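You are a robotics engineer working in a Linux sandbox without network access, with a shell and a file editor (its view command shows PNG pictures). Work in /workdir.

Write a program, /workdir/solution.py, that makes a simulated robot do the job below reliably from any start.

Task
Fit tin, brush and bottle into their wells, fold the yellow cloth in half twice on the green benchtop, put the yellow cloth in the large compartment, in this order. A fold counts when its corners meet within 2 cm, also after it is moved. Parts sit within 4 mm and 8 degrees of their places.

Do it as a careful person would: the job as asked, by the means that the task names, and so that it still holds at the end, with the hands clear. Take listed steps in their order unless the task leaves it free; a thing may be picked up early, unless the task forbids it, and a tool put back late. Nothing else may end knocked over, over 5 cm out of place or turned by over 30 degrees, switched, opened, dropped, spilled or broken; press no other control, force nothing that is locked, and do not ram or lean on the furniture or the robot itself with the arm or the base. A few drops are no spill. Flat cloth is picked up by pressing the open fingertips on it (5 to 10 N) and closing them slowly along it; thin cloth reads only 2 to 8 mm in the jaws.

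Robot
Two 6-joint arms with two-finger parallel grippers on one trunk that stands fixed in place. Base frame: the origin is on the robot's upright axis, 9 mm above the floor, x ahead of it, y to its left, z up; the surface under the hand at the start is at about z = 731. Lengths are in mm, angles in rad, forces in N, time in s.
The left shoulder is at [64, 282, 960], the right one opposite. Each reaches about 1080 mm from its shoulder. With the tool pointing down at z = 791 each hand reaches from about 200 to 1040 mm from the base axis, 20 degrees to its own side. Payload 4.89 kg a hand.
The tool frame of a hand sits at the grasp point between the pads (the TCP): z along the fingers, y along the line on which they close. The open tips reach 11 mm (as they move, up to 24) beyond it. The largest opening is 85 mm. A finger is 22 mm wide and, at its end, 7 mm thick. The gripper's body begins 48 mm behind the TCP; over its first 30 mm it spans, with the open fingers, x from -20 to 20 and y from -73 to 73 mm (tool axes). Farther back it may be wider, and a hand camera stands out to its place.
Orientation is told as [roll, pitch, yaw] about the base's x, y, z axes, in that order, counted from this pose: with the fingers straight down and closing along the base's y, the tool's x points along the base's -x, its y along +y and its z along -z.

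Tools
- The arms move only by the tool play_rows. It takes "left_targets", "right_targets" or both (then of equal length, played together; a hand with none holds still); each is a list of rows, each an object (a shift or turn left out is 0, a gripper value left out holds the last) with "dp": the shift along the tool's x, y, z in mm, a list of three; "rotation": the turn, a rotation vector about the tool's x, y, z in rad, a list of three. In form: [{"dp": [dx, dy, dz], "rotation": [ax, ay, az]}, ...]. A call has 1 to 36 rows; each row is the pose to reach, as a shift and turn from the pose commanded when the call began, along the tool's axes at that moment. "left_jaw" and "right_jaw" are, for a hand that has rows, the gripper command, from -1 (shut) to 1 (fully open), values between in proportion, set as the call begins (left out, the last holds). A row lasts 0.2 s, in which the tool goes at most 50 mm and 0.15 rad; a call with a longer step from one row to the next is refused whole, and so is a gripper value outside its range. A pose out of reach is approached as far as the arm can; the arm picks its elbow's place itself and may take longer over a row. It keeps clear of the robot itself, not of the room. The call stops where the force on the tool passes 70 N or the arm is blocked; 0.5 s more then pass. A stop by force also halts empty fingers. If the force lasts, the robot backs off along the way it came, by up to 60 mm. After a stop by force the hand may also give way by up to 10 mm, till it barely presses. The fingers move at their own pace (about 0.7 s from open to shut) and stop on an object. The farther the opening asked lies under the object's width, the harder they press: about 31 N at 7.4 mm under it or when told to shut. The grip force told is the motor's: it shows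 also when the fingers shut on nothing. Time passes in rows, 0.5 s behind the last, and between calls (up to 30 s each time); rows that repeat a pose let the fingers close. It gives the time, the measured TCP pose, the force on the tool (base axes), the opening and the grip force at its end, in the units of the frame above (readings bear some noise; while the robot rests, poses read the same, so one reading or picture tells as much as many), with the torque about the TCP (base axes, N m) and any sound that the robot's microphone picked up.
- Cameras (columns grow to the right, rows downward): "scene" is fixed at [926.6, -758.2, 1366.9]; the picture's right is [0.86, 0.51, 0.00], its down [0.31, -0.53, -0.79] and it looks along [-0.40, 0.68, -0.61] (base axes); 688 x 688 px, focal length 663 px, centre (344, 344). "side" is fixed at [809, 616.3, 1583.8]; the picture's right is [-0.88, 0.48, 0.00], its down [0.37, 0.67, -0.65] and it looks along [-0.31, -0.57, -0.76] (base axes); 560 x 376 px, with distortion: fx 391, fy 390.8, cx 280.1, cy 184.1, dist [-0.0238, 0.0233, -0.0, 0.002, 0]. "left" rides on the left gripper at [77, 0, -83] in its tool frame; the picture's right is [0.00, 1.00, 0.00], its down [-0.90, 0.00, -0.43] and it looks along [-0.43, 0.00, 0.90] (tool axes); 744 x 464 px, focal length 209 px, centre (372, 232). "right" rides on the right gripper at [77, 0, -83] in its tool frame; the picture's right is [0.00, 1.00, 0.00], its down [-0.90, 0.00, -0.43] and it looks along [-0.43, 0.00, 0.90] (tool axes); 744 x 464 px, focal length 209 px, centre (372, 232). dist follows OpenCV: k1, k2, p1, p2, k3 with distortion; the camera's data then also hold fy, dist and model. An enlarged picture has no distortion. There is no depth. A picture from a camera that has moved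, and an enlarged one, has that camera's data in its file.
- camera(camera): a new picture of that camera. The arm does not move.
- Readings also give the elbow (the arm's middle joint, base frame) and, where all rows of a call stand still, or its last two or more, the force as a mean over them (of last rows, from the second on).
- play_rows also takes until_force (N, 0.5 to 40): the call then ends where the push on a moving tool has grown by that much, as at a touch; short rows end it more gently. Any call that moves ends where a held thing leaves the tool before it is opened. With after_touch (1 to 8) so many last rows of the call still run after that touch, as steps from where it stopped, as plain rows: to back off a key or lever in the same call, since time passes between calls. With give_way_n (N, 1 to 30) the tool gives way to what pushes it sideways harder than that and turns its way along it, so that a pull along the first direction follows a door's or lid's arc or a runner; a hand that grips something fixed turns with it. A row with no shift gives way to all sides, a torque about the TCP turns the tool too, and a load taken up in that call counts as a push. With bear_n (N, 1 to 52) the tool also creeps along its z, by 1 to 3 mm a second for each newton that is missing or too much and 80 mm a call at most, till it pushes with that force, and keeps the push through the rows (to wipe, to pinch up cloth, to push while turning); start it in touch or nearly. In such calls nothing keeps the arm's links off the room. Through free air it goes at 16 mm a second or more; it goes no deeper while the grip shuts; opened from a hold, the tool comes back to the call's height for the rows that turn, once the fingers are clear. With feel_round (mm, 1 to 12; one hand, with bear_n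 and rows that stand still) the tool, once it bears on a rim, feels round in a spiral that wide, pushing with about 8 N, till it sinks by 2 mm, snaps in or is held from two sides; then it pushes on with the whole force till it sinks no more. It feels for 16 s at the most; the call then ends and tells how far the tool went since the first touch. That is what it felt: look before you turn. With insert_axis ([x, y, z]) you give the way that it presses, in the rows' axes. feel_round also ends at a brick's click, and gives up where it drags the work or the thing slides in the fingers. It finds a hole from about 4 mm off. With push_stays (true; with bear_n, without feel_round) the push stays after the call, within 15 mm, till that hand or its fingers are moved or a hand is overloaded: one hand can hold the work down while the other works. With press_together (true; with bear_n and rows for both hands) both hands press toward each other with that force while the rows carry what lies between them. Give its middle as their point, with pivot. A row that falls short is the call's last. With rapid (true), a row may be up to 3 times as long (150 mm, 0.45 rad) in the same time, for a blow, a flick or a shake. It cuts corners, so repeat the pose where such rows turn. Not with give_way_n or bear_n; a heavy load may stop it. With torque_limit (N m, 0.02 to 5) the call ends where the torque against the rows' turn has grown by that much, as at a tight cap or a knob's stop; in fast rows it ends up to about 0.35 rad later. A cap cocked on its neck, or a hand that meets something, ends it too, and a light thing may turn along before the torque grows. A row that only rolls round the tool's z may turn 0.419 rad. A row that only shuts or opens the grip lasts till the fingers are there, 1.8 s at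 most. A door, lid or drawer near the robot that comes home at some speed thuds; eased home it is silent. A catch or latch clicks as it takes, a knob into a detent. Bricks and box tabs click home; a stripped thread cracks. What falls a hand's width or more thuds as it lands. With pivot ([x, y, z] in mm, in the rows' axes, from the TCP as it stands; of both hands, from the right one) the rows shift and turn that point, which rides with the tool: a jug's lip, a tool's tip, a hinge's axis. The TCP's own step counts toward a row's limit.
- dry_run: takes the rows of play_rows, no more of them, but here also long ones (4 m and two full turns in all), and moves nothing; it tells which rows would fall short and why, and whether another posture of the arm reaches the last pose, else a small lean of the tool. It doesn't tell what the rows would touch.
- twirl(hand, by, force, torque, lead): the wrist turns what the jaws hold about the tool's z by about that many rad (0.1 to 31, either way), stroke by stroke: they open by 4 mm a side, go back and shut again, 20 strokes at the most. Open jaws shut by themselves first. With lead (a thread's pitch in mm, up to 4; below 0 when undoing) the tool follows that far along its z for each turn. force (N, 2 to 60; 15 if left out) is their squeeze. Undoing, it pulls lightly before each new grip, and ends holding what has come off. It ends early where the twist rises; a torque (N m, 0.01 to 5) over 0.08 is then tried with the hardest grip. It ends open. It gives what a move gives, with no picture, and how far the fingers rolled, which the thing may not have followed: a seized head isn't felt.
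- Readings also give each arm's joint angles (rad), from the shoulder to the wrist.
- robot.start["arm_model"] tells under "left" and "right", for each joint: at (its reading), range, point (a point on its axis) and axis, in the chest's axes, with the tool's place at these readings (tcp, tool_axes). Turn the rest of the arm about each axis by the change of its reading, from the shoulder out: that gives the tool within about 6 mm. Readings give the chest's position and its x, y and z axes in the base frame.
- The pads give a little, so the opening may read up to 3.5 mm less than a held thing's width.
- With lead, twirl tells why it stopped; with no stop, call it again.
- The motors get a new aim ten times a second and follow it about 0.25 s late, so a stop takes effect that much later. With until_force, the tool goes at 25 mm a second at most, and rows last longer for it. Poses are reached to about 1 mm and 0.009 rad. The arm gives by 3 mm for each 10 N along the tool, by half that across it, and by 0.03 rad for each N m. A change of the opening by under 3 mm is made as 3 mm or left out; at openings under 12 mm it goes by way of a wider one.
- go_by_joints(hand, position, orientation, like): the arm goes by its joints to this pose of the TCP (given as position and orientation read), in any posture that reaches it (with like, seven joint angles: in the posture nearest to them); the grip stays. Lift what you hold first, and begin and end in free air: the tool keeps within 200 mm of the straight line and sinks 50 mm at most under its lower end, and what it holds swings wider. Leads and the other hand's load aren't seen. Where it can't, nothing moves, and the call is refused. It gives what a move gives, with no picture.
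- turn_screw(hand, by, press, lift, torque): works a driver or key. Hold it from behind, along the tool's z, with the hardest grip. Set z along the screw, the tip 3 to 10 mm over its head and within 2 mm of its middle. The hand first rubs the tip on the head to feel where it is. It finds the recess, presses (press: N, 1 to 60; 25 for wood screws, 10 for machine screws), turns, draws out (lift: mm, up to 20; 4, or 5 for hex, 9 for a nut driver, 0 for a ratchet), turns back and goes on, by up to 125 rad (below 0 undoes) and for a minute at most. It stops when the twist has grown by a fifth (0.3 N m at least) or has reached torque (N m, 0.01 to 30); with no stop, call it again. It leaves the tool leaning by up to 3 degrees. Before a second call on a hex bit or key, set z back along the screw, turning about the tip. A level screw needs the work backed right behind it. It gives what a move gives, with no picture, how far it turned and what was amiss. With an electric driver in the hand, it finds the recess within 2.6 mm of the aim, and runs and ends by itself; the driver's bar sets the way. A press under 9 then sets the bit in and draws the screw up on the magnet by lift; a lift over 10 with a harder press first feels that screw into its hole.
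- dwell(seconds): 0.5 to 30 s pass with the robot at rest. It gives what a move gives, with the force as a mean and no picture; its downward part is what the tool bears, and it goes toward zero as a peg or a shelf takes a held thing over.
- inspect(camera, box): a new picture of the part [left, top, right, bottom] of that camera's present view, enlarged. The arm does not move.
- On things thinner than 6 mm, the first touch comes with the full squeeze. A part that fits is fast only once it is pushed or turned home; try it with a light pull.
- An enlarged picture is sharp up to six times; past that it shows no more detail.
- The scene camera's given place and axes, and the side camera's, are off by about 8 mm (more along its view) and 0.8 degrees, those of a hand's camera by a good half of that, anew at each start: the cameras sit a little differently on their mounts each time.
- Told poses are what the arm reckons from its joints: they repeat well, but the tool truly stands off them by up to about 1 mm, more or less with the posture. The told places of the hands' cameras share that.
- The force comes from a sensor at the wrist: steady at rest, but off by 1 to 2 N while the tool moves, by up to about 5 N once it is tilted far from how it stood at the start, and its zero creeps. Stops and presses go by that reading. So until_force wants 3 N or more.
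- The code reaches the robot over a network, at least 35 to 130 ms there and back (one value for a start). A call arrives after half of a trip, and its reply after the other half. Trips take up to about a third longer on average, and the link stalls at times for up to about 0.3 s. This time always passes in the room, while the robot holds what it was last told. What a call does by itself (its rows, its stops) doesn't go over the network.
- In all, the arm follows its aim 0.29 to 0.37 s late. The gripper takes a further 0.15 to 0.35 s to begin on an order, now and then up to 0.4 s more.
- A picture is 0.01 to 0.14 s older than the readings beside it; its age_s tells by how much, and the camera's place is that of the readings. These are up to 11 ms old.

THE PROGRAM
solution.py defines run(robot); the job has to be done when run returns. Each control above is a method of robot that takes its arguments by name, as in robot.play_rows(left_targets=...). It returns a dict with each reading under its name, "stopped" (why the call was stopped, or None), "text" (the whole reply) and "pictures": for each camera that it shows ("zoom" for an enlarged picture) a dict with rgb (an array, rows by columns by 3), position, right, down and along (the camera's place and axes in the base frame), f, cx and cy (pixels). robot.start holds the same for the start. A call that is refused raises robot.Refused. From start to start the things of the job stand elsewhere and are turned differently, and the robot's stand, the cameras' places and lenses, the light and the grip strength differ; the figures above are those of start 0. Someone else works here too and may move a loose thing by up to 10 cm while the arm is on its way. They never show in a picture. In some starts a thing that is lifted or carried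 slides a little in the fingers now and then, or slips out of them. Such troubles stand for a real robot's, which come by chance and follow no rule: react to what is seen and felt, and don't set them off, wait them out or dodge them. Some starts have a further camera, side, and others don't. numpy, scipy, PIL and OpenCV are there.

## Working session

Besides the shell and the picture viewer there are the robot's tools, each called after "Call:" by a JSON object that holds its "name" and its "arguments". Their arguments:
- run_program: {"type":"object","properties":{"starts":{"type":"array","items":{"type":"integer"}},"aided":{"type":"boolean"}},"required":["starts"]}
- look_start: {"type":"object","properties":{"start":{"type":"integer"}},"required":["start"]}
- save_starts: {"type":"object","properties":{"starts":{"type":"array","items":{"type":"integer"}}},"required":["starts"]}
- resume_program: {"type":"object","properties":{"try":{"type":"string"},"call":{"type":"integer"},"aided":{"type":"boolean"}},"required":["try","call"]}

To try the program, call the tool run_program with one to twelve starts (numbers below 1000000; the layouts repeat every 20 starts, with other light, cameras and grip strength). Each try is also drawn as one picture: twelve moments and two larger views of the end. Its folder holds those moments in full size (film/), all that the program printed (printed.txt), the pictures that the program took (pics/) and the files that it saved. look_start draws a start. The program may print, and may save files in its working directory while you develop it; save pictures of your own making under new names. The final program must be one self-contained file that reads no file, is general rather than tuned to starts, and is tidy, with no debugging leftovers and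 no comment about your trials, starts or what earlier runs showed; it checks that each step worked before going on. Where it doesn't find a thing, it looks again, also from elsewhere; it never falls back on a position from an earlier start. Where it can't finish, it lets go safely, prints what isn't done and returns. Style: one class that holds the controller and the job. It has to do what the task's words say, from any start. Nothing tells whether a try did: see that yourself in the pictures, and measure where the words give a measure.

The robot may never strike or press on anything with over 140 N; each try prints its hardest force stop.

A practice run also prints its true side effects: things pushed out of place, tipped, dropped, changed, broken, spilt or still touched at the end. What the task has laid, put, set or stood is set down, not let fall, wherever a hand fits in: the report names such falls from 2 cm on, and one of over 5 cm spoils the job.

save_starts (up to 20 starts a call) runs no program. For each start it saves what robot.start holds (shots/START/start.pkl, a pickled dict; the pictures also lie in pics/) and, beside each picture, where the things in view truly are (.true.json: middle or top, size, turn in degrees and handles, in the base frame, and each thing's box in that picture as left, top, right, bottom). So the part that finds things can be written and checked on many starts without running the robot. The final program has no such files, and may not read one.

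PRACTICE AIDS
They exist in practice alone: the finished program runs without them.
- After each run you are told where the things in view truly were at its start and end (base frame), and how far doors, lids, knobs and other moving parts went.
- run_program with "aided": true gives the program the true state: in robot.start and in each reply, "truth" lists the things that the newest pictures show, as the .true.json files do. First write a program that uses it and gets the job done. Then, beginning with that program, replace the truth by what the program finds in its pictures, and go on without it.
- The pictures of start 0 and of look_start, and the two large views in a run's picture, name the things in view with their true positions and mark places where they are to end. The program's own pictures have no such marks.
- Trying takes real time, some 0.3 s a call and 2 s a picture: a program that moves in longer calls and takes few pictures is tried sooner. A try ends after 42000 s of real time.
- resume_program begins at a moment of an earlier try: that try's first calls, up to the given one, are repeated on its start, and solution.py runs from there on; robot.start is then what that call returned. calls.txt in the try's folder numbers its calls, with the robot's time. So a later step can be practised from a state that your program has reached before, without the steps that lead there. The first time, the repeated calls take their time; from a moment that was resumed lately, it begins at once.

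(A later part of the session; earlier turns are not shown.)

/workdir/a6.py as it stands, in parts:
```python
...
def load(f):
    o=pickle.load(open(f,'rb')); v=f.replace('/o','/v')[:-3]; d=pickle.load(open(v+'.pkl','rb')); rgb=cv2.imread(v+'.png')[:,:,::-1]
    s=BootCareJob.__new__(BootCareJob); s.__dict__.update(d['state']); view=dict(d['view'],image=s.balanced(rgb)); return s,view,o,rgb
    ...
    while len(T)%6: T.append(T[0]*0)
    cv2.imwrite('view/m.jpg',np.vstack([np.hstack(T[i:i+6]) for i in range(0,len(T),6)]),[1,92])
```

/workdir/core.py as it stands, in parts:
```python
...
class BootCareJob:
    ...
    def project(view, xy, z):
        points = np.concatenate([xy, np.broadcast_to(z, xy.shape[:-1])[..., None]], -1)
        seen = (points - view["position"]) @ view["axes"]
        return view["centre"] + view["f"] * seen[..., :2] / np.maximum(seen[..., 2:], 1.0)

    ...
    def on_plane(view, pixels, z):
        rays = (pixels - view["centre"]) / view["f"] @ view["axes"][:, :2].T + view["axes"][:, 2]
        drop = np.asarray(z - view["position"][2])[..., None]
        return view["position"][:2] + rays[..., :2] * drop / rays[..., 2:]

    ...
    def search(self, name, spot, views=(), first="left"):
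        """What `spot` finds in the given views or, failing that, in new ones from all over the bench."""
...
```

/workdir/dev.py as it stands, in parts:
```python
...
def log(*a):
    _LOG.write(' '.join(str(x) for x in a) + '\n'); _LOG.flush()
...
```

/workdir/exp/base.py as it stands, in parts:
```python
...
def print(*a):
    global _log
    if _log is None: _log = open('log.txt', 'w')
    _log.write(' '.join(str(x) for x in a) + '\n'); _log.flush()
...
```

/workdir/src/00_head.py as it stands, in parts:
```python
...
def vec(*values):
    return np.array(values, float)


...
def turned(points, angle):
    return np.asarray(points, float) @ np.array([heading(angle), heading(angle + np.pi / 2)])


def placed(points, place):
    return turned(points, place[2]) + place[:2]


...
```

Call:
{"name": "run_program", "arguments": {"starts": [0,1,2,3,4,5,6,7,8,9,10,11], "aided": true}}

```text
start 0: the program ran to its end; ended at 2018 s after 830 calls; force stops 0; side effects: none; picture: runs/053_start0/film.png
truly, at the start (base frame, mm): red balm tin middle [557.0, 405.0, 743.0], turned 30.0 degrees; boot brush middle [581.0, 296.0, 745.0], turned 75.0 degrees; small oil bottle middle [532.0, 163.0, 764.0], turned -27.0 degrees; yellow cloth middle [764.0, 230.0, 752.0], its own corners [[713.0, 371.0, 736.0], [737.0, 219.0, 731.0], [889.0, 146.0, 731.0], [675.0, 188.0, 731.0]], 28% lying open; green benchtop top [816.0, -4.0, 731.0], turned -86.0 degrees; large compartment top [644.0, -351.0, 735.0], turned -86.0 degrees; black care box middle [684.0, -348.0, 746.0], turned -86.0 degrees
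truly, at the end (base frame, mm): red balm tin middle [557.0, 405.0, 743.0], turned 30.0 degrees; boot brush middle [479.0, 542.0, 745.0], turned 45.0 degrees; small oil bottle middle [571.0, 563.0, 764.0], turned 21.0 degrees; yellow cloth middle [641.0, -357.0, 750.0], its own corners [[554.0, -282.0, 759.0], [564.0, -286.0, 751.0], [564.0, -274.0, 759.0], [689.0, -432.0, 768.0]], 19% lying open; green benchtop top [816.0, -4.0, 731.0], turned -86.0 degrees; large compartment top [644.0, -351.0, 735.0], turned -86.0 degrees; black care box middle [684.0, -348.0, 746.0], turned -86.0 degrees

start 1: the program ran to its end; ended at 771 s after 300 calls; force stops 0; side effects: none; picture: runs/053_start1/film.png
truly, at the start (base frame, mm): red balm tin middle [582.0, 324.0, 751.0], turned -137.0 degrees; boot brush middle [585.0, -10.0, 752.0], turned 22.0 degrees; small oil bottle middle [558.0, 186.0, 771.0], turned -73.0 degrees; yellow cloth middle [741.0, 256.0, 756.0], its own corners [[762.0, 378.0, 739.0], [712.0, 272.0, 739.0], [797.0, 130.0, 739.0], [654.0, 283.0, 739.0]], 29% lying open; green benchtop top [836.0, -50.0, 738.0], turned -84.0 degrees; large compartment top [674.0, -402.0, 742.0], turned -84.0 degrees; black care box middle [714.0, -398.0, 753.0], turned -84.0 degrees
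truly, at the end (base frame, mm): red balm tin middle [582.0, 324.0, 751.0], turned -137.0 degrees; boot brush middle [476.0, 488.0, 755.0], turned 28.0 degrees; small oil bottle middle [578.0, 497.0, 771.0], turned -40.0 degrees; yellow cloth middle [676.0, -22.0, 739.0], its own corners [[541.0, -199.0, 739.0], [516.0, 100.0, 740.0], [811.0, 154.0, 748.0], [850.0, -155.0, 739.0]], 99% lying open; green benchtop top [836.0, -50.0, 738.0], turned -84.0 degrees; large compartment top [674.0, -402.0, 742.0], turned -84.0 degrees
RuntimeError: enough

start 2: the program ran to its end; ended at 879 s after 364 calls; force stops 0; side effects: none; picture: runs/053_start2/film.png
truly, at the start (base frame, mm): red balm tin middle [628.0, 229.0, 752.0], turned -89.0 degrees; boot brush middle [532.0, -122.0, 753.0], turned -160.0 degrees; small oil bottle middle [511.0, -32.0, 772.0], turned 55.0 degrees; yellow cloth middle [776.0, -64.0, 760.0], its own corners [[734.0, 43.0, 740.0], [759.0, -67.0, 740.0], [892.0, -172.0, 740.0], [702.0, -55.0, 742.0]], 27% lying open; green benchtop top [758.0, -275.0, 739.0], turned -103.0 degrees; large compartment top [494.0, -558.0, 743.0], turned -103.0 degrees; black care box middle [533.0, -567.0, 754.0], turned -103.0 degrees
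truly, at the end (base frame, mm): red balm tin middle [628.0, 229.0, 752.0], turned -89.0 degrees; boot brush middle [594.0, 347.0, 753.0], turned -173.0 degrees; small oil bottle middle [692.0, 325.0, 772.0], turned 90.0 degrees; yellow cloth middle [645.0, -75.0, 741.0], its own corners [[748.0, -270.0, 740.0], [471.0, -166.0, 740.0], [539.0, 119.0, 740.0], [819.0, 18.0, 740.0]], 100% lying open; green benchtop top [758.0, -275.0, 739.0], turned -103.0 degrees; large compartment top [494.0, -558.0, 743.0], turned -103.0 degrees
RuntimeError: enough

start 3: the program ran to its end; ended at 791 s after 279 calls; force stops 0; side effects: none; picture: runs/053_start3/film.png
truly, at the start (base frame, mm): red balm tin middle [546.0, 24.0, 762.0], turned 173.0 degrees; boot brush middle [417.0, 266.0, 764.0], turned 143.0 degrees; small oil bottle middle [392.0, 361.0, 783.0], turned -53.0 degrees; yellow cloth middle [626.0, 223.0, 769.0], its own corners [[606.0, 377.0, 754.0], [635.0, 222.0, 751.0], [730.0, 125.0, 751.0], [541.0, 222.0, 753.0]], 29% lying open; green benchtop top [684.0, -5.0, 750.0], turned -85.0 degrees; large compartment top [521.0, -357.0, 754.0], turned -85.0 degrees; black care box middle [561.0, -353.0, 765.0], turned -85.0 degrees
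truly, at the end (base frame, mm): red balm tin middle [328.0, 537.0, 762.0], turned -139.0 degrees; boot brush middle [438.0, 548.0, 764.0], turned -142.0 degrees; small oil bottle middle [392.0, 361.0, 783.0], turned -53.0 degrees; yellow cloth middle [661.0, 30.0, 751.0], its own corners [[494.0, 172.0, 751.0], [758.0, 157.0, 751.0], [833.0, -109.0, 751.0], [522.0, -138.0, 751.0]], 99% lying open; green benchtop top [684.0, -5.0, 750.0], turned -85.0 degrees; large compartment top [521.0, -357.0, 754.0], turned -85.0 degrees
RuntimeError: enough

start 4: the program ran to its end; ended at 1560 s after 675 calls; force stops 0; side effects: none; picture: runs/053_start4/film.png
truly, at the start (base frame, mm): red balm tin middle [556.0, 440.0, 747.0], turned -161.0 degrees; boot brush middle [556.0, 287.0, 749.0], turned -55.0 degrees; small oil bottle middle [489.0, 173.0, 768.0], turned 25.0 degrees; yellow cloth middle [721.0, 323.0, 760.0], its own corners [[708.0, 441.0, 735.0], [710.0, 316.0, 735.0], [813.0, 251.0, 739.0], [683.0, 329.0, 739.0]], 18% lying open; green benchtop top [815.0, 97.0, 735.0], turned -83.0 degrees; large compartment top [663.0, -260.0, 739.0], turned -83.0 degrees; black care box middle [703.0, -255.0, 750.0], turned -83.0 degrees
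truly, at the end (base frame, mm): red balm tin middle [556.0, 440.0, 747.0], turned -161.0 degrees; boot brush middle [446.0, 630.0, 749.0], turned 37.0 degrees; small oil bottle middle [557.0, 626.0, 768.0], turned 131.0 degrees; yellow cloth middle [662.0, 111.0, 736.0], its own corners [[795.0, 286.0, 735.0], [514.0, 223.0, 738.0], [535.0, -55.0, 749.0], [822.0, -7.0, 735.0]], 97% lying open; green benchtop top [815.0, 97.0, 735.0], turned -83.0 degrees; large compartment top [663.0, -260.0, 739.0], turned -83.0 degrees
RuntimeError: enough

start 5: the program ran to its end; ended at 1185 s after 490 calls; force stops 0; side effects: none; picture: runs/053_start5/film.png
truly, at the start (base frame, mm): red balm tin middle [408.0, 463.0, 745.0], turned -81.0 degrees; boot brush middle [518.0, 261.0, 746.0], turned 65.0 degrees; small oil bottle middle [447.0, 398.0, 765.0], turned -127.0 degrees; yellow cloth middle [660.0, 397.0, 750.0], its own corners [[655.0, 551.0, 733.0], [651.0, 394.0, 733.0], [760.0, 289.0, 733.0], [572.0, 398.0, 737.0]], 31% lying open; green benchtop top [769.0, 147.0, 732.0], turned -78.0 degrees; large compartment top [650.0, -222.0, 736.0], turned -78.0 degrees; black care box middle [689.0, -214.0, 747.0], turned -78.0 degrees
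truly, at the end (base frame, mm): red balm tin middle [408.0, 463.0, 745.0], turned -81.0 degrees; boot brush middle [354.0, 641.0, 746.0], turned 58.0 degrees; small oil bottle middle [478.0, 700.0, 747.0], turned -32.0 degrees; yellow cloth middle [614.0, 149.0, 750.0], its own corners [[718.0, 101.0, 744.0], [613.0, 332.0, 750.0], [688.0, 142.0, 737.0], [626.0, 5.0, 743.0]], 37% lying open; green benchtop top [769.0, 147.0, 732.0], turned -78.0 degrees; large compartment top [741.0, 168.0, 736.0], turned -151.0 degrees; black care box middle [761.0, 133.0, 747.0], turned -151.0 degrees
RuntimeError: enough

start 6: the program ran to its end; ended at 1012 s after 424 calls; force stops 0; side effects: none; picture: runs/053_start6/film.png
truly, at the start (base frame, mm): red balm tin middle [578.0, 584.0, 743.0], turned 2.0 degrees; boot brush middle [542.0, 415.0, 745.0], turned -42.0 degrees; small oil bottle middle [530.0, 292.0, 764.0], turned -160.0 degrees; yellow cloth middle [712.0, 398.0, 749.0], its own corners [[642.0, 492.0, 732.0], [693.0, 392.0, 732.0], [860.0, 345.0, 732.0], [628.0, 363.0, 732.0]], 30% lying open; green benchtop top [827.0, 205.0, 731.0], turned -77.0 degrees; large compartment top [712.0, -166.0, 735.0], turned -77.0 degrees; black care box middle [751.0, -157.0, 746.0], turned -77.0 degrees
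truly, at the end (base frame, mm): red balm tin middle [578.0, 584.0, 743.0], turned 2.0 degrees; boot brush middle [406.0, 693.0, 745.0], turned 60.0 degrees; small oil bottle middle [482.0, 683.0, 746.0], turned -32.0 degrees; yellow cloth middle [570.0, 187.0, 743.0], its own corners [[693.0, 123.0, 732.0], [515.0, 301.0, 732.0], [529.0, 320.0, 774.0], [575.0, 55.0, 742.0]], 43% lying open; green benchtop top [827.0, 205.0, 731.0], turned -77.0 degrees; large compartment top [787.0, -178.0, 735.0], turned -84.0 degrees
RuntimeError: enough

start 7: the program ran to its end; ended at 2173 s after 871 calls; force stops 2, the hardest at 70 N; side effects: none; picture: runs/053_start7/film.png
truly, at the start (base frame, mm): red balm tin middle [418.0, 394.0, 745.0], turned -27.0 degrees; boot brush middle [400.0, 174.0, 746.0], turned -174.0 degrees; small oil bottle middle [362.0, 95.0, 765.0], turned -62.0 degrees; yellow cloth middle [579.0, 266.0, 754.0], its own corners [[534.0, 379.0, 734.0], [537.0, 259.0, 733.0], [706.0, 198.0, 733.0], [491.0, 245.0, 734.0]], 28% lying open; green benchtop top [666.0, 54.0, 732.0], turned -81.0 degrees; large compartment top [526.0, -307.0, 736.0], turned -81.0 degrees; black care box middle [565.0, -301.0, 747.0], turned -81.0 degrees
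truly, at the end (base frame, mm): red balm tin middle [418.0, 394.0, 745.0], turned -27.0 degrees; boot brush middle [285.0, 564.0, 746.0], turned -116.0 degrees; small oil bottle middle [387.0, 588.0, 765.0], turned 60.0 degrees; yellow cloth middle [518.0, -309.0, 748.0], its own corners [[444.0, -259.0, 743.0], [458.0, -256.0, 744.0], [443.0, -245.0, 736.0], [457.0, -240.0, 733.0]], 22% lying open; green benchtop top [666.0, 54.0, 732.0], turned -81.0 degrees; large compartment top [619.0, -281.0, 736.0], turned -79.0 degrees; black care box middle [658.0, -274.0, 747.0], turned -79.0 degrees

start 8: the program ran to its end; ended at 69 s after 36 calls; force stops 0; side effects: none; picture: runs/053_start8/film.png
truly, at the start (base frame, mm): red balm tin middle [549.0, 269.0, 748.0], turned 10.0 degrees; boot brush middle [524.0, 158.0, 750.0], turned -5.0 degrees; small oil bottle middle [576.0, -37.0, 769.0], turned -52.0 degrees; yellow cloth middle [734.0, 53.0, 755.0], its own corners [[790.0, 193.0, 737.0], [728.0, 49.0, 737.0], [802.0, -89.0, 737.0], [638.0, 93.0, 737.0]], 32% lying open; green benchtop top [739.0, -168.0, 736.0], turned -102.0 degrees; large compartment top [479.0, -455.0, 740.0], turned -102.0 degrees; black care box middle [518.0, -463.0, 751.0], turned -102.0 degrees
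truly, at the end (base frame, mm): red balm tin middle [549.0, 269.0, 748.0], turned 10.0 degrees; boot brush middle [524.0, 158.0, 750.0], turned -5.0 degrees; small oil bottle middle [576.0, -37.0, 769.0], turned -52.0 degrees; yellow cloth middle [734.0, 53.0, 755.0], its own corners [[790.0, 193.0, 737.0], [728.0, 49.0, 737.0], [802.0, -89.0, 737.0], [638.0, 93.0, 737.0]], 32% lying open; green benchtop top [739.0, -168.0, 736.0], turned -102.0 degrees; large compartment top [479.0, -455.0, 740.0], turned -102.0 degrees; black care box middle [518.0, -463.0, 751.0], turned -102.0 degrees
RuntimeError: the right camera could not be calibrated

start 9: the program ran to its end; ended at 599 s after 242 calls; force stops 0; side effects: none; picture: runs/053_start9/film.png
truly, at the start (base frame, mm): red balm tin middle [491.0, 303.0, 749.0], turned -18.0 degrees; boot brush middle [509.0, 181.0, 751.0], turned -135.0 degrees; small oil bottle middle [426.0, -58.0, 770.0], turned -17.0 degrees; yellow cloth middle [691.0, 160.0, 757.0], its own corners [[706.0, 282.0, 738.0], [652.0, 162.0, 743.0], [747.0, 19.0, 738.0], [602.0, 196.0, 738.0]], 30% lying open; green benchtop top [727.0, -160.0, 737.0], turned -96.0 degrees; large compartment top [501.0, -475.0, 741.0], turned -96.0 degrees; black care box middle [541.0, -478.0, 752.0], turned -96.0 degrees
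truly, at the end (base frame, mm): red balm tin middle [491.0, 303.0, 749.0], turned -18.0 degrees; boot brush middle [488.0, 436.0, 751.0], turned -165.0 degrees; small oil bottle middle [588.0, 427.0, 770.0], turned 43.0 degrees; yellow cloth middle [506.0, -481.0, 750.0], its own corners [[443.0, -392.0, 754.0], [452.0, -387.0, 742.0], [457.0, -389.0, 742.0], [428.0, -422.0, 751.0]], 25% lying open; green benchtop top [727.0, -160.0, 737.0], turned -96.0 degrees; large compartment top [501.0, -475.0, 741.0], turned -96.0 degrees; black care box middle [541.0, -478.0, 752.0], turned -96.0 degrees
TypeError: 'NoneType' object is not subscriptable

start 10: the program ran to its end; ended at 905 s after 391 calls; force stops 0; side effects: none; picture: runs/053_start10/film.png
truly, at the start (base frame, mm): red balm tin middle [568.0, 313.0, 757.0], turned -148.0 degrees; boot brush middle [477.0, 149.0, 758.0], turned -110.0 degrees; small oil bottle middle [481.0, -32.0, 777.0], turned -100.0 degrees; yellow cloth middle [687.0, 252.0, 764.0], its own corners [[662.0, 369.0, 745.0], [666.0, 253.0, 745.0], [794.0, 147.0, 745.0], [589.0, 246.0, 745.0]], 29% lying open; green benchtop top [741.0, -72.0, 744.0], turned -92.0 degrees; large compartment top [536.0, -401.0, 748.0], turned -92.0 degrees; black care box middle [576.0, -402.0, 759.0], turned -92.0 degrees
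truly, at the end (base frame, mm): red balm tin middle [568.0, 313.0, 757.0], turned -148.0 degrees; boot brush middle [457.0, 505.0, 758.0], turned -149.0 degrees; small oil bottle middle [559.0, 504.0, 777.0], turned -24.0 degrees; yellow cloth middle [673.0, -43.0, 745.0], its own corners [[816.0, -209.0, 745.0], [516.0, -181.0, 745.0], [528.0, 122.0, 745.0], [835.0, 94.0, 745.0]], 100% lying open; green benchtop top [741.0, -72.0, 744.0], turned -92.0 degrees; large compartment top [536.0, -401.0, 748.0], turned -92.0 degrees
RuntimeError: enough

start 11: the program ran to its end; ended at 1344 s after 576 calls; force stops 0; side effects: none; picture: runs/053_start11/film.png
truly, at the start (base frame, mm): red balm tin middle [584.0, 553.0, 749.0], turned 93.0 degrees; boot brush middle [572.0, 142.0, 750.0], turned 104.0 degrees; small oil bottle middle [523.0, 289.0, 769.0], turned 174.0 degrees; yellow cloth middle [732.0, 376.0, 761.0], its own corners [[670.0, 472.0, 737.0], [728.0, 362.0, 737.0], [844.0, 292.0, 742.0], [680.0, 380.0, 748.0]], 19% lying open; green benchtop top [807.0, 65.0, 736.0], turned -85.0 degrees; large compartment top [640.0, -285.0, 740.0], turned -85.0 degrees; black care box middle [680.0, -281.0, 751.0], turned -85.0 degrees
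truly, at the end (base frame, mm): red balm tin middle [584.0, 553.0, 749.0], turned 93.0 degrees; boot brush middle [455.0, 610.0, 750.0], turned -131.0 degrees; small oil bottle middle [467.0, 507.0, 769.0], turned -154.0 degrees; yellow cloth middle [691.0, -254.0, 746.0], its own corners [[668.0, -169.0, 743.0], [678.0, -163.0, 741.0], [680.0, -148.0, 745.0], [669.0, -167.0, 741.0]], 28% lying open; green benchtop top [807.0, 65.0, 736.0], turned -85.0 degrees; large compartment top [708.0, -248.0, 740.0], turned -125.0 degrees
RuntimeError: enough
```

```bash
cd /workdir; cat > a5.py <<'E'
import sys,re,glob
for f in sorted(glob.glob(f'runs/{sys.argv[1]}_start*/log.txt'),key=lambda f:int(re.search(r'start(\d+)',f)[1])):
    out=f.split('/')[1][4:]+': '; folding=False
    for l in open(f):
        l=l.rstrip()
        if l.startswith('SEE') and not folding: out+='%d '%(100*float(re.search(r'open ([\d.]+)',l)[1])); t=re.search(r' (\d+)s\]',l)[1]
        elif l=='  iron' and not folding: out+='i '
        elif l=='  trail' or l.startswith('REOPEN'): out+='\n  T ' if folding else 't '; folding=False
        elif l.startswith('MARK flat'): out+='@'+t; folding=True
        elif l.startswith('WIDTH'): out+='w'+l.split(' ',1)[1].split(']')[0].replace(' ','')[1:]+' '
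        elif l.startswith('VARIANT'): out+='\n    '+l[8:]+' '
        elif l.startswith('LOST') or l.startswith('NO '): out+=l+' '
        elif re.match('REL (fold|creased|pulled|slid|stowed|released)',l): out+=re.sub(r'\(0 0 \d+\) ?','',l[4:]).replace('xy ','=').replace(' 3d ','/').replace('released','rel')+' '
        elif 'Error:' in l: out+=l[:60]
    print(out)
E
python3 a5.py 053
```

```text
start0: 28 t 39 41 t 49 77 98 i i 99 @370
    C0.6/3 w2.0,2.3 rel (-8 3 15) (13 -2 16)  fold1 (-7 1 11) (4 -4 13)  
    C0.6/0 w3.6,4.0 rel (-6 0 11) (-4 -2 22) (-8 -5 10) =9/15 fold2 (-5 1 7) (-4 3 16) (-9 -4 9) =10/12 
    S0 w2.3,3.6 stowed (-38 -14 4) (-42 -17 7) (-48 -17 17) =51/51 slid (-39 -13 4) (-45 -15 4) (-45 -8 5) =47/48 
  T 32 t 32 t 38 45 98 i i 98 @930
    B0.6/0 w2.3,2.0 rel (68 -1 18) (-10 14 21)  fold1 (65 0 17) (-26 44 0)  @930
    A0.6/3 w2.0,2.3 rel (14 -2 19) (12 3 19)  fold1 (11 0 15) (5 3 16)  
    B0.0/3 w4.9,3.2 rel (4 5 3) (5 26 0) (4 2 18) =26/30 fold2 (4 5 2) (5 27 0) (3 16 15) =27/27 
    S2 w3.2 stowed (11 3 8) (14 21 4) (12 8 19) =25/25 
  T 36 41 77 92 95 i i 98 i 98 99 i 100 @1818
    C0.0/0 w2.3,2.3 rel (11 -2 18) (1 -7 12)  fold1 (4 -2 17) (2 -9 9)  
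    C0.0/0 w2.3,2.3 rel (-3 2 18) (118 -143 25) =188/188 fold2 (1 -1 8) (-2 -3 21) (121 -143 25) =187/188 
    S0 w4.9,2.3 stowed (-1 -12 20) (-11 -7 28) (114 -166 37) =201/202 
start1: 28 69 89 99 i i 99 i 98 99 i i 99 i 99 99 i 99 99 i i 99 i 100 RuntimeError: enough
start2: 27 90 99 i i 100 98 i i 98 i i 98 98 i i i 99 i 99 98 i i 99 i i 99 98 i i RuntimeError: enough
start3: 28 69 75 74 76 80 71 76 t 32 46 79 79 76 96 i i RuntimeError: enough
start4: 18 t 26 27 41 34 96 i i 97 i 97 i 97 97 i i i 98 @580
    A0.6/0 w2.0,2.5 rel (3 1 12) (20 18 23)  fold1 (2 2 16) (7 4 18)  
    A0.6/3 w4.0,2.0 rel (3 2 13) (12 15 9) (29 -90 12) =106/106 fold2 (2 1 14) (10 11 9) (29 -90 14) =102/102 
    S2 w3.2 stowed (2 2 16) (13 6 13) (9 -6 12) =14/14 slid (3 2 15) (14 5 12) (10 -7 11) =14/14 
  T 33 48 90 99 i i 99 i 99 99 i i i 100 i 99 97 i i i 98 99 i i i 100 i 100 RuntimeError: enough
start5: 31 t 39 77 100 i i 100 @291
    B0.6/0 w2.4,2.4 rel (1 3 24) (3 9 19)  fold1 (-11 3 17) (-9 4 13)  
    B0.6/3 w3.6,3.6 rel (-18 3 2) (1 22 4) (0 14 15) =26/26 fold2 (-17 5 2) (-5 27 3) (-1 16 11) =26/27 
    S0 w1.9,2.4 stowed (-20 15 12) (-14 31 18) (-12 20 28) =33/36 
  T 43 53 t 28 60 59 60 t 35 62 63 56 71 88 t RuntimeError: enough
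start6: 30 61 99 i 99 99 i 99 i 99 @332
    C0.6/0 w1.6,2.4 rel (34 -29 33) (53 -9 5)  fold1 (-1 -11 4) (16 -3 18)  
    C0.6/3 w9.7,1.9 rel (1 -8 5) (-1 -2 13) (116 -176 15) =210/210 fold2 (1 -7 4) (-3 -1 5) (116 -176 15) =211/211 
    S2 w2.4 stowed (2 -7 8) (13 -3 8) (149 -170 11) =225/225 RuntimeError: enough
start7: 28 80 98 i i 99 @252
    A0.0/3 w2.3,2.3 rel (-1 3 13) (16 -6 17)  fold1 (-1 2 11) (12 -4 18)  
    A0.0/0 w3.6,3.2 rel (-2 1 6) (10 6 12) (6 -6 9) =13/14 fold2 (-2 2 6) (7 8 8) (1 -5 10) =14/14 
    S0 w4.9,2.9 stowed (-2 12 21) (5 20 36) (2 14 41) =21/31 
  T 40 61 98 i i 98 @978
    C0.6/3 w1.6,2.3 rel (5 -1 4) (1 4 23)  fold1 (-3 -2 1) (0 6 20)  
    B0.0/3 w8.8,11.2 rel (-5 -1 2) (-1 24 2) (1 16 21) =25/26 fold2 (-5 -2 2) (-2 25 1) (0 18 20) =27/27 
    S1 w4.0 stowed (-1 -2 2) (-4 24 1) (-2 13 17) =25/25 
  T 33 51 55 53 46 61 t 39 39 37 96 i i i 97 i i 99 98 i 99 @1859
    B0.6/0 w2.3,6.5 rel (-12 -9 14) (-1 4 7)  fold1 (-14 -9 11) (-3 -2 5)  
    C0.0/0 w2.9,2.3 rel (-14 -8 9) (-9 -20 23) (-17 -29 8) =33/33 fold2 (-14 -6 5) (-13 -8 22) (-19 -32 6) =37/38 pulled (-14 -3 3) (-8 -17 13) (-19 -19 11) =27/28 pulled (-14 -1 4) (-7 -13 14) (-17 -12 17) =21/26 
    S2 w2.9 stowed (-15 -4 3) (-2 -17 13) (-15 -19 12) =24/26 slid (-15 -3 4) (-2 -16 12) (-16 -17 11) =23/25 
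start8: RuntimeError: the right camera could not be calibrated
start9: 30 77 100 i i 98 i 98 99 i 99 @385
    C0.0/3 w2.5,2.5 rel (0 8 16) (10 -1 18)  fold1 (0 7 14) (6 0 16)  
    C0.0/0 w4.5,11.5 rel (1 5 3) (-1 14 2) (3 -10 26) =24/34 fold2 (1 5 3) (-1 14 2) (-2 5 21) =14/21 
    S0 w3.1,3.6 stowed (25 36 6) (20 37 6) (12 31 18) =43/44 TypeError: 'NoneType' object is not subscriptable
start10: 28 72 96 i i i 98 97 i i i 98 i i 98 99 i i 99 i 99 99 i i i 100 i 100 99 i i i i RuntimeError: enough
start11: 19 t 28 63 86 85 87 88 88 87 86 88 95 i i 97 i i 99 @683
    B0.6/3 w2.4,2.0 rel (-1 0 13) (10 10 13)  fold1 (-2 0 8) (4 4 5)  
    B0.6/0 w2.4,3.2 rel (-4 -1 2) (1 24 19) (-3 9 22) =25/30 fold2 (-4 0 3) (-7 28 9) (-1 31 10) =31/32 
    S2 w3.6 stowed (2 0 7) (7 23 16) (9 22 21) =24/28 slid (2 -1 7) (4 25 14) (7 22 20) =25/27 RuntimeError: enough
```

```bash
cd /workdir && cat > a7.py <<'E'
import sys,re,glob
which=sys.argv[2]; rows=[]
for run in sys.argv[1].split(','):
  for f in sorted(glob.glob(f'runs/{run}_start*/log.txt'),key=lambda f:int(re.search(r'start(\d+)',f)[1])):
    out=''; b0=None; last=''
    for l in open(f):
        if l.startswith('VARIANT'): out='%-8s%-3s'%(l[8:-1],f.split('start')[1][:-8]); b0=None
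        elif l.startswith('plan') and which=='2': out+=l[7]+''.join(re.findall(r'0(\.\d\d)',l))
        elif l.startswith('WIDTHS'): out+=l[6:].split(']')[0].replace(' ','')+']'
        elif l.startswith('  shift'):
            A=[[float(y) for y in x.split()] for x in re.findall(r'\[([-\d. ]+)\]',l)]
            if abs(A[1][0])<60: out+=' e(%d %d)'%(round(A[0][0]-A[1][0]),round(A[0][1]-A[1][1]))
        elif re.match(r'REL (pinch|down|released|fold\d) ',l):
            P=[list(map(int,x.split())) for x in re.findall(r'\(([-\d ]+)\)',l)]; last=l.split()[1]
            if 'pinch' in l: pass
            elif which=='2': out+=' |%3d %3d z%-2d,%3d %3d z%-2d'%(*P[2],*P[3])
            else: out+=' |%3d %3d z%-2d,%3d %3d z%-2d'%(*P[1],*P[2])
        elif l.startswith('      base'):
            b=list(map(int,re.findall(r'-?\d+',l)))
            if b0: out+=' b%d'%((b[1]-b0[1]) if which=='2' else (b0[0]-b[0]))
            b0=b
            if last=='fold'+which: rows.append(out); last=''
print('\n'.join(sorted(rows)))
E
python3 a7.py 053 1; python3 a7.py 053 2; grep -h WIDTHS runs/053*/log.txt | head -24 | cut -c8- | tr '\n' ' '; cat runs/053_start8/log.txt | head -5;  ls runs/053_start8/v*.png | tr '\n' ' '
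```

```text
A0.0/3  7  [2.3,2.3] e(-4 5) e(-2 -9) | 28   5 z23, 32 -10 z14 b0 | -1   3 z13, 16  -6 z17 b3 | -1   2 z11, 12  -4 z18 b1
A0.6/0  4  [2.0,2.5] e(-7 14) e(-5 -3) | 11  13 z41, 44  19 z18 b0 |  3   1 z12, 20  18 z23 b11 |  2   2 z16,  7   4 z18 b-7
A0.6/3  0  [2.0,2.3] e(3 2) e(2 -6) | 23 -10 z37, 33  -4 z18 b2 | 14  -2 z19, 12   3 z19 b1 | 11   0 z15,  5   3 z16 b0
B0.6/0  0  [2.3,2.0] e(0 6) e(-1 -6) | 21   0 z38, 22  -2 z30 b1 | 68  -1 z18,-10  14 z21 b1 | 65   0 z17,-26  44 z0  b4
B0.6/0  5  [2.4,2.4] e(-5 11) e(-5 -6) | 27  12 z21, 23   6 z25 b0 |  1   3 z24,  3   9 z19 b6 |-11   3 z17, -9   4 z13 b0
B0.6/0  7  [2.3,6.5] e(-5 -3) e(0 -7) | 31  -7 z20, 18  10 z37 b2 |-12  -9 z14, -1   4 z7  b0 |-14  -9 z11, -3  -2 z5  b3
B0.6/3  11 [2.4,2.0] e(-1 2) e(3 -1) | 25  -5 z32, 23  20 z34 b2 | -1   0 z13, 10  10 z13 b2 | -2   0 z8 ,  4   4 z5  b0
C0.0/0  0  [2.3,2.3] e(-2 7) e(-6 -5) | 31   1 z11, 27  -9 z11 b1 | 11  -2 z18,  1  -7 z12 b4 |  4  -2 z17,  2  -9 z9  b-3
C0.0/3  9  [2.5,2.5] e(-2 7) e(1 -4) | 29   9 z26, 37  -5 z13 b0 |  0   8 z16, 10  -1 z18 b1 |  0   7 z14,  6   0 z16 b-1
C0.6/0  6  [1.6,2.4] e(-1 3) e(1 -3) | 23 -24 z34, 33  -8 z19 b1 | 34 -29 z33, 53  -9 z5  b1 | -1 -11 z4 , 16  -3 z18 b-1
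C0.6/3  0  [2.0,2.3] e(-6 9) e(-2 -4) | 13   5 z39, 28  -7 z22 b0 | -8   3 z15, 13  -2 z16 b1 | -7   1 z11,  4  -4 z13 b7
C0.6/3  7  [1.6,2.3] e(-2 1) e(-4 -3) | 19  -1 z36, 29  -5 z20 b1 |  5  -1 z4 ,  1   4 z23 b-1 | -3  -2 z1 ,  0   6 z20 b1
A0.0/0  7  l.24.06.00[3.6,3.2] e(-1 -1) | 13 -35 z34,  4 -35 z27 b7 | 10   6 z12,  6  -6 z9  b2 |  7   8 z8 ,  1  -5 z10 b-2
A0.6/3  4  l.32.08.20[4.0,2.0] e(-6 5) | 13 -25 z40, 36 -101 z11 b8 | 12  15 z9 , 29 -90 z12 b1 | 10  11 z9 , 29 -90 z14 b2
B0.0/3  0  l.24.06.00[4.9,3.2] e(0 4) |  7 -26 z37,  6 -27 z14 b0 |  5  26 z0 ,  4   2 z18 b0 |  5  27 z0 ,  3  16 z15 b-2
B0.0/3  7  l.24.06.00[8.8,11.2] e(-4 0) | -5 -33 z38, -9 -30 z18 b0 | -1  24 z2 ,  1  16 z21 b0 | -2  25 z1 ,  0  18 z20 b-1
B0.6/0  11 l.32.08.20[2.4,3.2] e(0 2) |  6 -25 z36, -2 -29 z21 b1 |  1  24 z19, -3   9 z22 b0 | -7  28 z9 , -1  31 z10 b-2
B0.6/3  5  l.32.08.20[3.6,3.6] e(2 2) |  7 -21 z35,  2 -23 z24 b-1 |  1  22 z4 ,  0  14 z15 b1 | -5  27 z3 , -1  16 z11 b7
C0.0/0  0  r.24.06.00[2.3,2.3] e(-6 1) | -3 -30 z16,111 -156 z24 b1 | -3   2 z18,118 -143 z25 b0 | -2  -3 z21,121 -143 z25 b1
C0.0/0  7  l.24.06.00[2.9,2.3] e(0 6) | -7 -34 z16, -5 -55 z10 b2 | -9 -20 z23,-17 -29 z8  b1 |-13  -8 z22,-19 -32 z6  b8
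C0.0/0  9  r.32.08.00[4.5,11.5] e(-4 1) |  2 -25 z39,  0 -27 z12 b0 | -1  14 z2 ,  3 -10 z26 b4 | -1  14 z2 , -2   5 z21 b2
C0.6/0  0  l.32.08.20[3.6,4.0] e(-4 5) | -4 -34 z20,  3 -31 z29 b10 | -4  -2 z22, -8  -5 z10 b3 | -4   3 z16, -9  -4 z9  b2
C0.6/3  6  r.40.10.60[9.7,1.9] e(-3 1) | 17 -22 z35,115 -177 z12 b1 | -1  -2 z13,116 -176 z15 b0 | -3  -1 z5 ,116 -176 z15 b1
[2.0, 2.3] [31.1, 30.8] [3.6, 4.0] [31.0, 31.2] [2.3, 3.6] [31.0, 3.7] [2.3, 2.0] [31.2, 30.7] [2.0, 2.3] [8.4, 30.3] [4.9, 3.2] [30.7, 30.5] [3.2] [30.8] [2.3, 2.3] [30.9, 30.9] [2.3, 2.3] [30.6, 30.7] [4.9, 2.3] [28.6, 31.3] [2.4, 2.0] [26.6, 26.8] [2.4, 3.2] [26.6, 26.9] [3.6] [3.3] [2.0, 2.5] [34.2, 33.6] [4.0, 2.0] [34.4, 33.8] [3.2] [10.1] [2.4, 2.4] [38.8, 39.2] [3.6, 3.6] [38.5, 38.4] [1.9, 2.4] [38.2, 8.7] [1.6, 2.4] [26.5, 26.9] [9.7, 1.9] [22.9, 27.2] [2.4] [27.2] [2.3, 2.3] [30.1, 31.4] [3.6, 3.2] [32.0, 31.5] Traceback (most recent call last):
  File "solution.py", line 1282, in run
    try: f(s)
         ~^^^
  File "solution.py", line 1701, in run
runs/053_start8/v002.png runs/053_start8/v003.png runs/053_start8/v009.png runs/053_start8/v011.png runs/053_start8/v013.png runs/053_start8/v015.png runs/053_start8/v017.png runs/053_start8/v018.png runs/053_start8/v020.png runs/053_start8/v022.png runs/053_start8/v024.png runs/053_start8/v026.png runs/053_start8/v027.png runs/053_start8/v029.png runs/053_start8/v031.png runs/053_start8/v033.png runs/053_start8/v035.png runs/053_start8/v036.png 
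```

```bash
cd /workdir && for s in 1 2 10; do echo s$s; grep "SEE\|iron\|pinch \|lay_out" runs/053_start$s/log.txt | sed -E 's/SEE \[([0-9]+) [0-9]+s\] \(.* (-?[0-9]+)\) \(.* (-?[0-9]+)\) \(.* (-?[0-9]+)\) \(.* (-?[0-9]+)\) open/@\1 z \2,\3,\4,\5/; s/quad //; s/stray //; s/\.([] ])/\1/g; s/  +/ /g' | tr '\n' ' ' | sed 's/@/\n/g' | cut -c1-170; echo; done; cat looks.sh
```

```text
s1

47 z 1,1,1,1 0.29 [106 128 339 364] 131   pinch l3:3 r2:7 [2.5, 1.6]  lay_out True 183.0 
63 z 1,1,23,16 0.69 [205 300 318 240] 33 [18 18 33 -3]   pinch l2:8 r1:3 [7.1, 2.5]  lay_out True 254.0 
79 z 1,1,7,1 0.89 [274 322 318 263] 30 [ 21 9 13 -12]   pinch l1:8 r0:4 [2.5, 1.6]  lay_out True 263.0 
95 z 1,1,6,1 0.99 [308 311 308 310] 18 [ 5 11 0 18]   iron  iron 
120 z 1,1,5,1 0.99 [312 308 306 310] 14 [ 7 3 0 14]   iron 
136 z 1,1,5,1 0.98 [311 308 306 310] 14 [ 7 2 0 14]   pinch l2:5 r3:3 [4.7, 2.8]  lay_out True 273.0 
152 z 9,12,1,18 0.99 [312 311 310 308] 13 [12 4 13 2]   iron  iron 
179 z 9,17,1,10 0.99 [312 313 311 307] 10 [ 4 5 10 2]   iron 
195 z 9,15,1,10 0.99 [312 313 310 306] 11 [ 4 5 11 2]   pinch l1:7 r0:1 [2.8, 1.6]  lay_out True 278.0 
211 z 1,1,6,1 0.99 [307 311 312 307] 18 [ 1 6 1 18]   iron 
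225 z 1,1,5,1 0.99 [310 309 312 308] 16 [ 1 6 0 16]   pinch l2:2 r3:5 [2.5, 2.8]  lay_out True 277.0 
241 z 2,12,1,18 0.99 [311 307 313 311] 14 [12 2 14 2]   iron  iron 
268 z 2,17,1,11 0.99 [312 309 313 308] 10 [ 2 3 10 2]   iron 
284 z 2,18,1,11 1.0 [311 308 315 310] 13 [ 2 2 13 2]   pinch l1:6 r0:4 [2.5, 1.9]  lay_out True 280.0 

s2

42 z 0,0,0,2 0.27 [ 52 170 265 188] 67   pinch l3:1 r2:4 [1.9, 1.9]  lay_out True 233.0 
58 z 0,0,0,8 0.9 [309 316 311 261] 25 [12 7 25 -0]   pinch l2:4 r1:4 [3.2, 2.9]  lay_out True 281.0 
77 z 0,0,0,0 0.99 [312 315 312 306] 18 [18 3 12 2]   iron  iron 
104 z 0,0,0,0 1.0 [312 315 312 310] 18 [18 3 13 2]   pinch l3:9 r0:5 [2.9, 1.9]  lay_out True 264.0 
121 z 9,8,8,3 0.98 [314 310 310 313] 22 [ 6 17 -1 22]   iron  iron 
148 z 8,16,8,15 0.98 [313 309 311 312] 14 [ 5 11 0 14]   iron  iron 
175 z 7,16,8,15 0.98 [313 310 311 312] 13 [ 5 12 -0 13]   pinch l2:1 r1:8 [1.9, 2.6]  lay_out True 279.0 
193 z 0,0,0,0 0.98 [312 304 312 314] 17 [17 6 15 2]   iron  iron  iron 
233 z 0,0,0,0 0.99 [310 307 315 315] 17 [12 6 17 3]   iron 
249 z 0,0,0,0 0.99 [311 308 315 314] 17 [13 6 17 2]   pinch l3:7 r0:4 [3.5, 2.6]  lay_out True 268.0 
266 z 4,10,5,3 0.98 [314 309 311 313] 21 [ 4 12 2 21]   iron  iron 
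293 z 4,15,5,15 0.99 [313 307 311 312] 12 [ 4 9 2 12]   iron  iron 
320 z 4,15,5,15 0.99 [313 307 312 312] 11 [ 3 8 2 11]   pinch l2:3 r1:7 [1.6, 2.6]  lay_out True 274.0 
337 z 0,0,0,0 0.98 [313 304 311 311] 16 [16 5 15 5]   iron  iron 

s10

50 z 0,0,0,0 0.29 [118 110 269 196] 35 [14 8 -6 1]   pinch l3:2 r2:3 [2.7, 2.0]  lay_out True 230.0 
66 z 0,0,14,21 0.72 [243 276 315 229] 42 [-1 13 42 -5]   pinch l2:13 r1:3 [3.5, 2.3]  lay_out True 244.0 
82 z 0,0,0,5 0.96 [293 312 318 307] 16 [16 4 14 6]   iron  iron  iron 
120 z 0,0,0,0 0.98 [294 312 320 309] 14 [14 3 13 -2]   pinch l3:6 r0:4 [2.7, 1.6]  lay_out True 277.0 
136 z 11,10,16,15 0.97 [311 311 309 305] 18 [ 7 14 1 18]   iron  iron  iron 
174 z 6,19,16,11 0.98 [311 308 310 310] 10 [ 2 10 1 10]   iron  iron 
199 z 6,16,16,14 0.98 [311 308 310 310] 9 [2 9 1 7]   pinch l2:6 r1:8 [2.0, 2.7]  lay_out True 272.0 
215 z 0,0,0,0 0.99 [312 311 313 309] 19 [19 4 10 5]   iron  iron 
242 z 0,0,0,2 0.99 [312 311 312 310] 15 [15 3 7 3]   iron 
256 z 0,0,0,2 0.99 [313 310 312 310] 15 [15 4 7 4]   pinch l3:4 r0:3 [2.7, 1.6]  lay_out True 268.0 
272 z 12,12,9,17 0.99 [314 312 313 310] 20 [ 8 12 -1 20]   iron  iron  iron 
310 z 10,17,10,15 1.0 [314 312 314 312] 14 [ 6 14 -1 6]   iron 
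326 z 10,17,10,19 1.0 [313 313 314 311] 15 [ 6 15 -1 8]   pinch l2:2 r1:9 [1.6, 2.3]  lay_out True 271.0 
342 z 0,0,2,0 0.99 [312 313 314 308] 21 [21 7 16 6]   iron  iron  iron  iron 

#!/bin/bash
# overhead looks of a run
for f in $1/o*.pk; do echo $f | sed 's#/o\([0-9]*\).pk#/v\1.png#'; done
```

```bash
cd /workdir && cat > a8.py <<'E'
import sys,glob
from a6 import *
T=[]
for d in sys.argv[2:]:
    d,_,rng=d.partition(':'); fs=sorted(glob.glob(f'runs/{d}/o*.pk'),key=lambda f:int(f.split('/o')[1][:-3]))
    if rng: a,b=map(int,rng.split('-')); fs=[f for f in fs if a<=int(f.split('/o')[1][:-3])<=b]
    for f in fs:
        s,view,o,rgb=load(f); N=int(sys.argv[1]); m=(o['outline'].max(0)+o['outline'].min(0))/2; half=max(np.ptp(turned(o['outline'],-s.stage[2]),axis=0).max()/2+15,180); cell=2*half/N
        g=(np.dstack(np.meshgrid(np.arange(N),np.arange(N),indexing='ij'))*cell); place=vec(*m,s.stage[2]); org=vec(half,half)
        px=np.float32(s.project(view,placed(org-g,place),s.bench_z+3)); im=cv2.remap(np.ascontiguousarray(rgb[:,:,::-1]),px[...,0],px[...,1],cv2.INTER_CUBIC)
        for i,p in enumerate(o['own']):
            q=s.on_plane(view,s.project(view,p[None,:2],p[2]),s.bench_z+3)[0]; ij=(org-turned(q-m,-place[2]))/cell; cv2.circle(im,(int(ij[1]),int(ij[0])),3,((255,0,0),(0,0,255),(255,0,255),(0,0,0))[i],1)
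        cv2.putText(im,f.split('start')[1][:-3],(2,12),0,0.45,(0,0,255),1); T.append(im)
K=1560//N
while len(T)%K: T.append(T[0]*0)
cv2.imwrite('view/m.jpg',np.vstack([np.hstack(T[i:i+K]) for i in range(0,len(T),K)]),[1,92])
E
python3 a8.py 260 053_start1:80-400 053_start10:80-400
```

```text
(no output)
```

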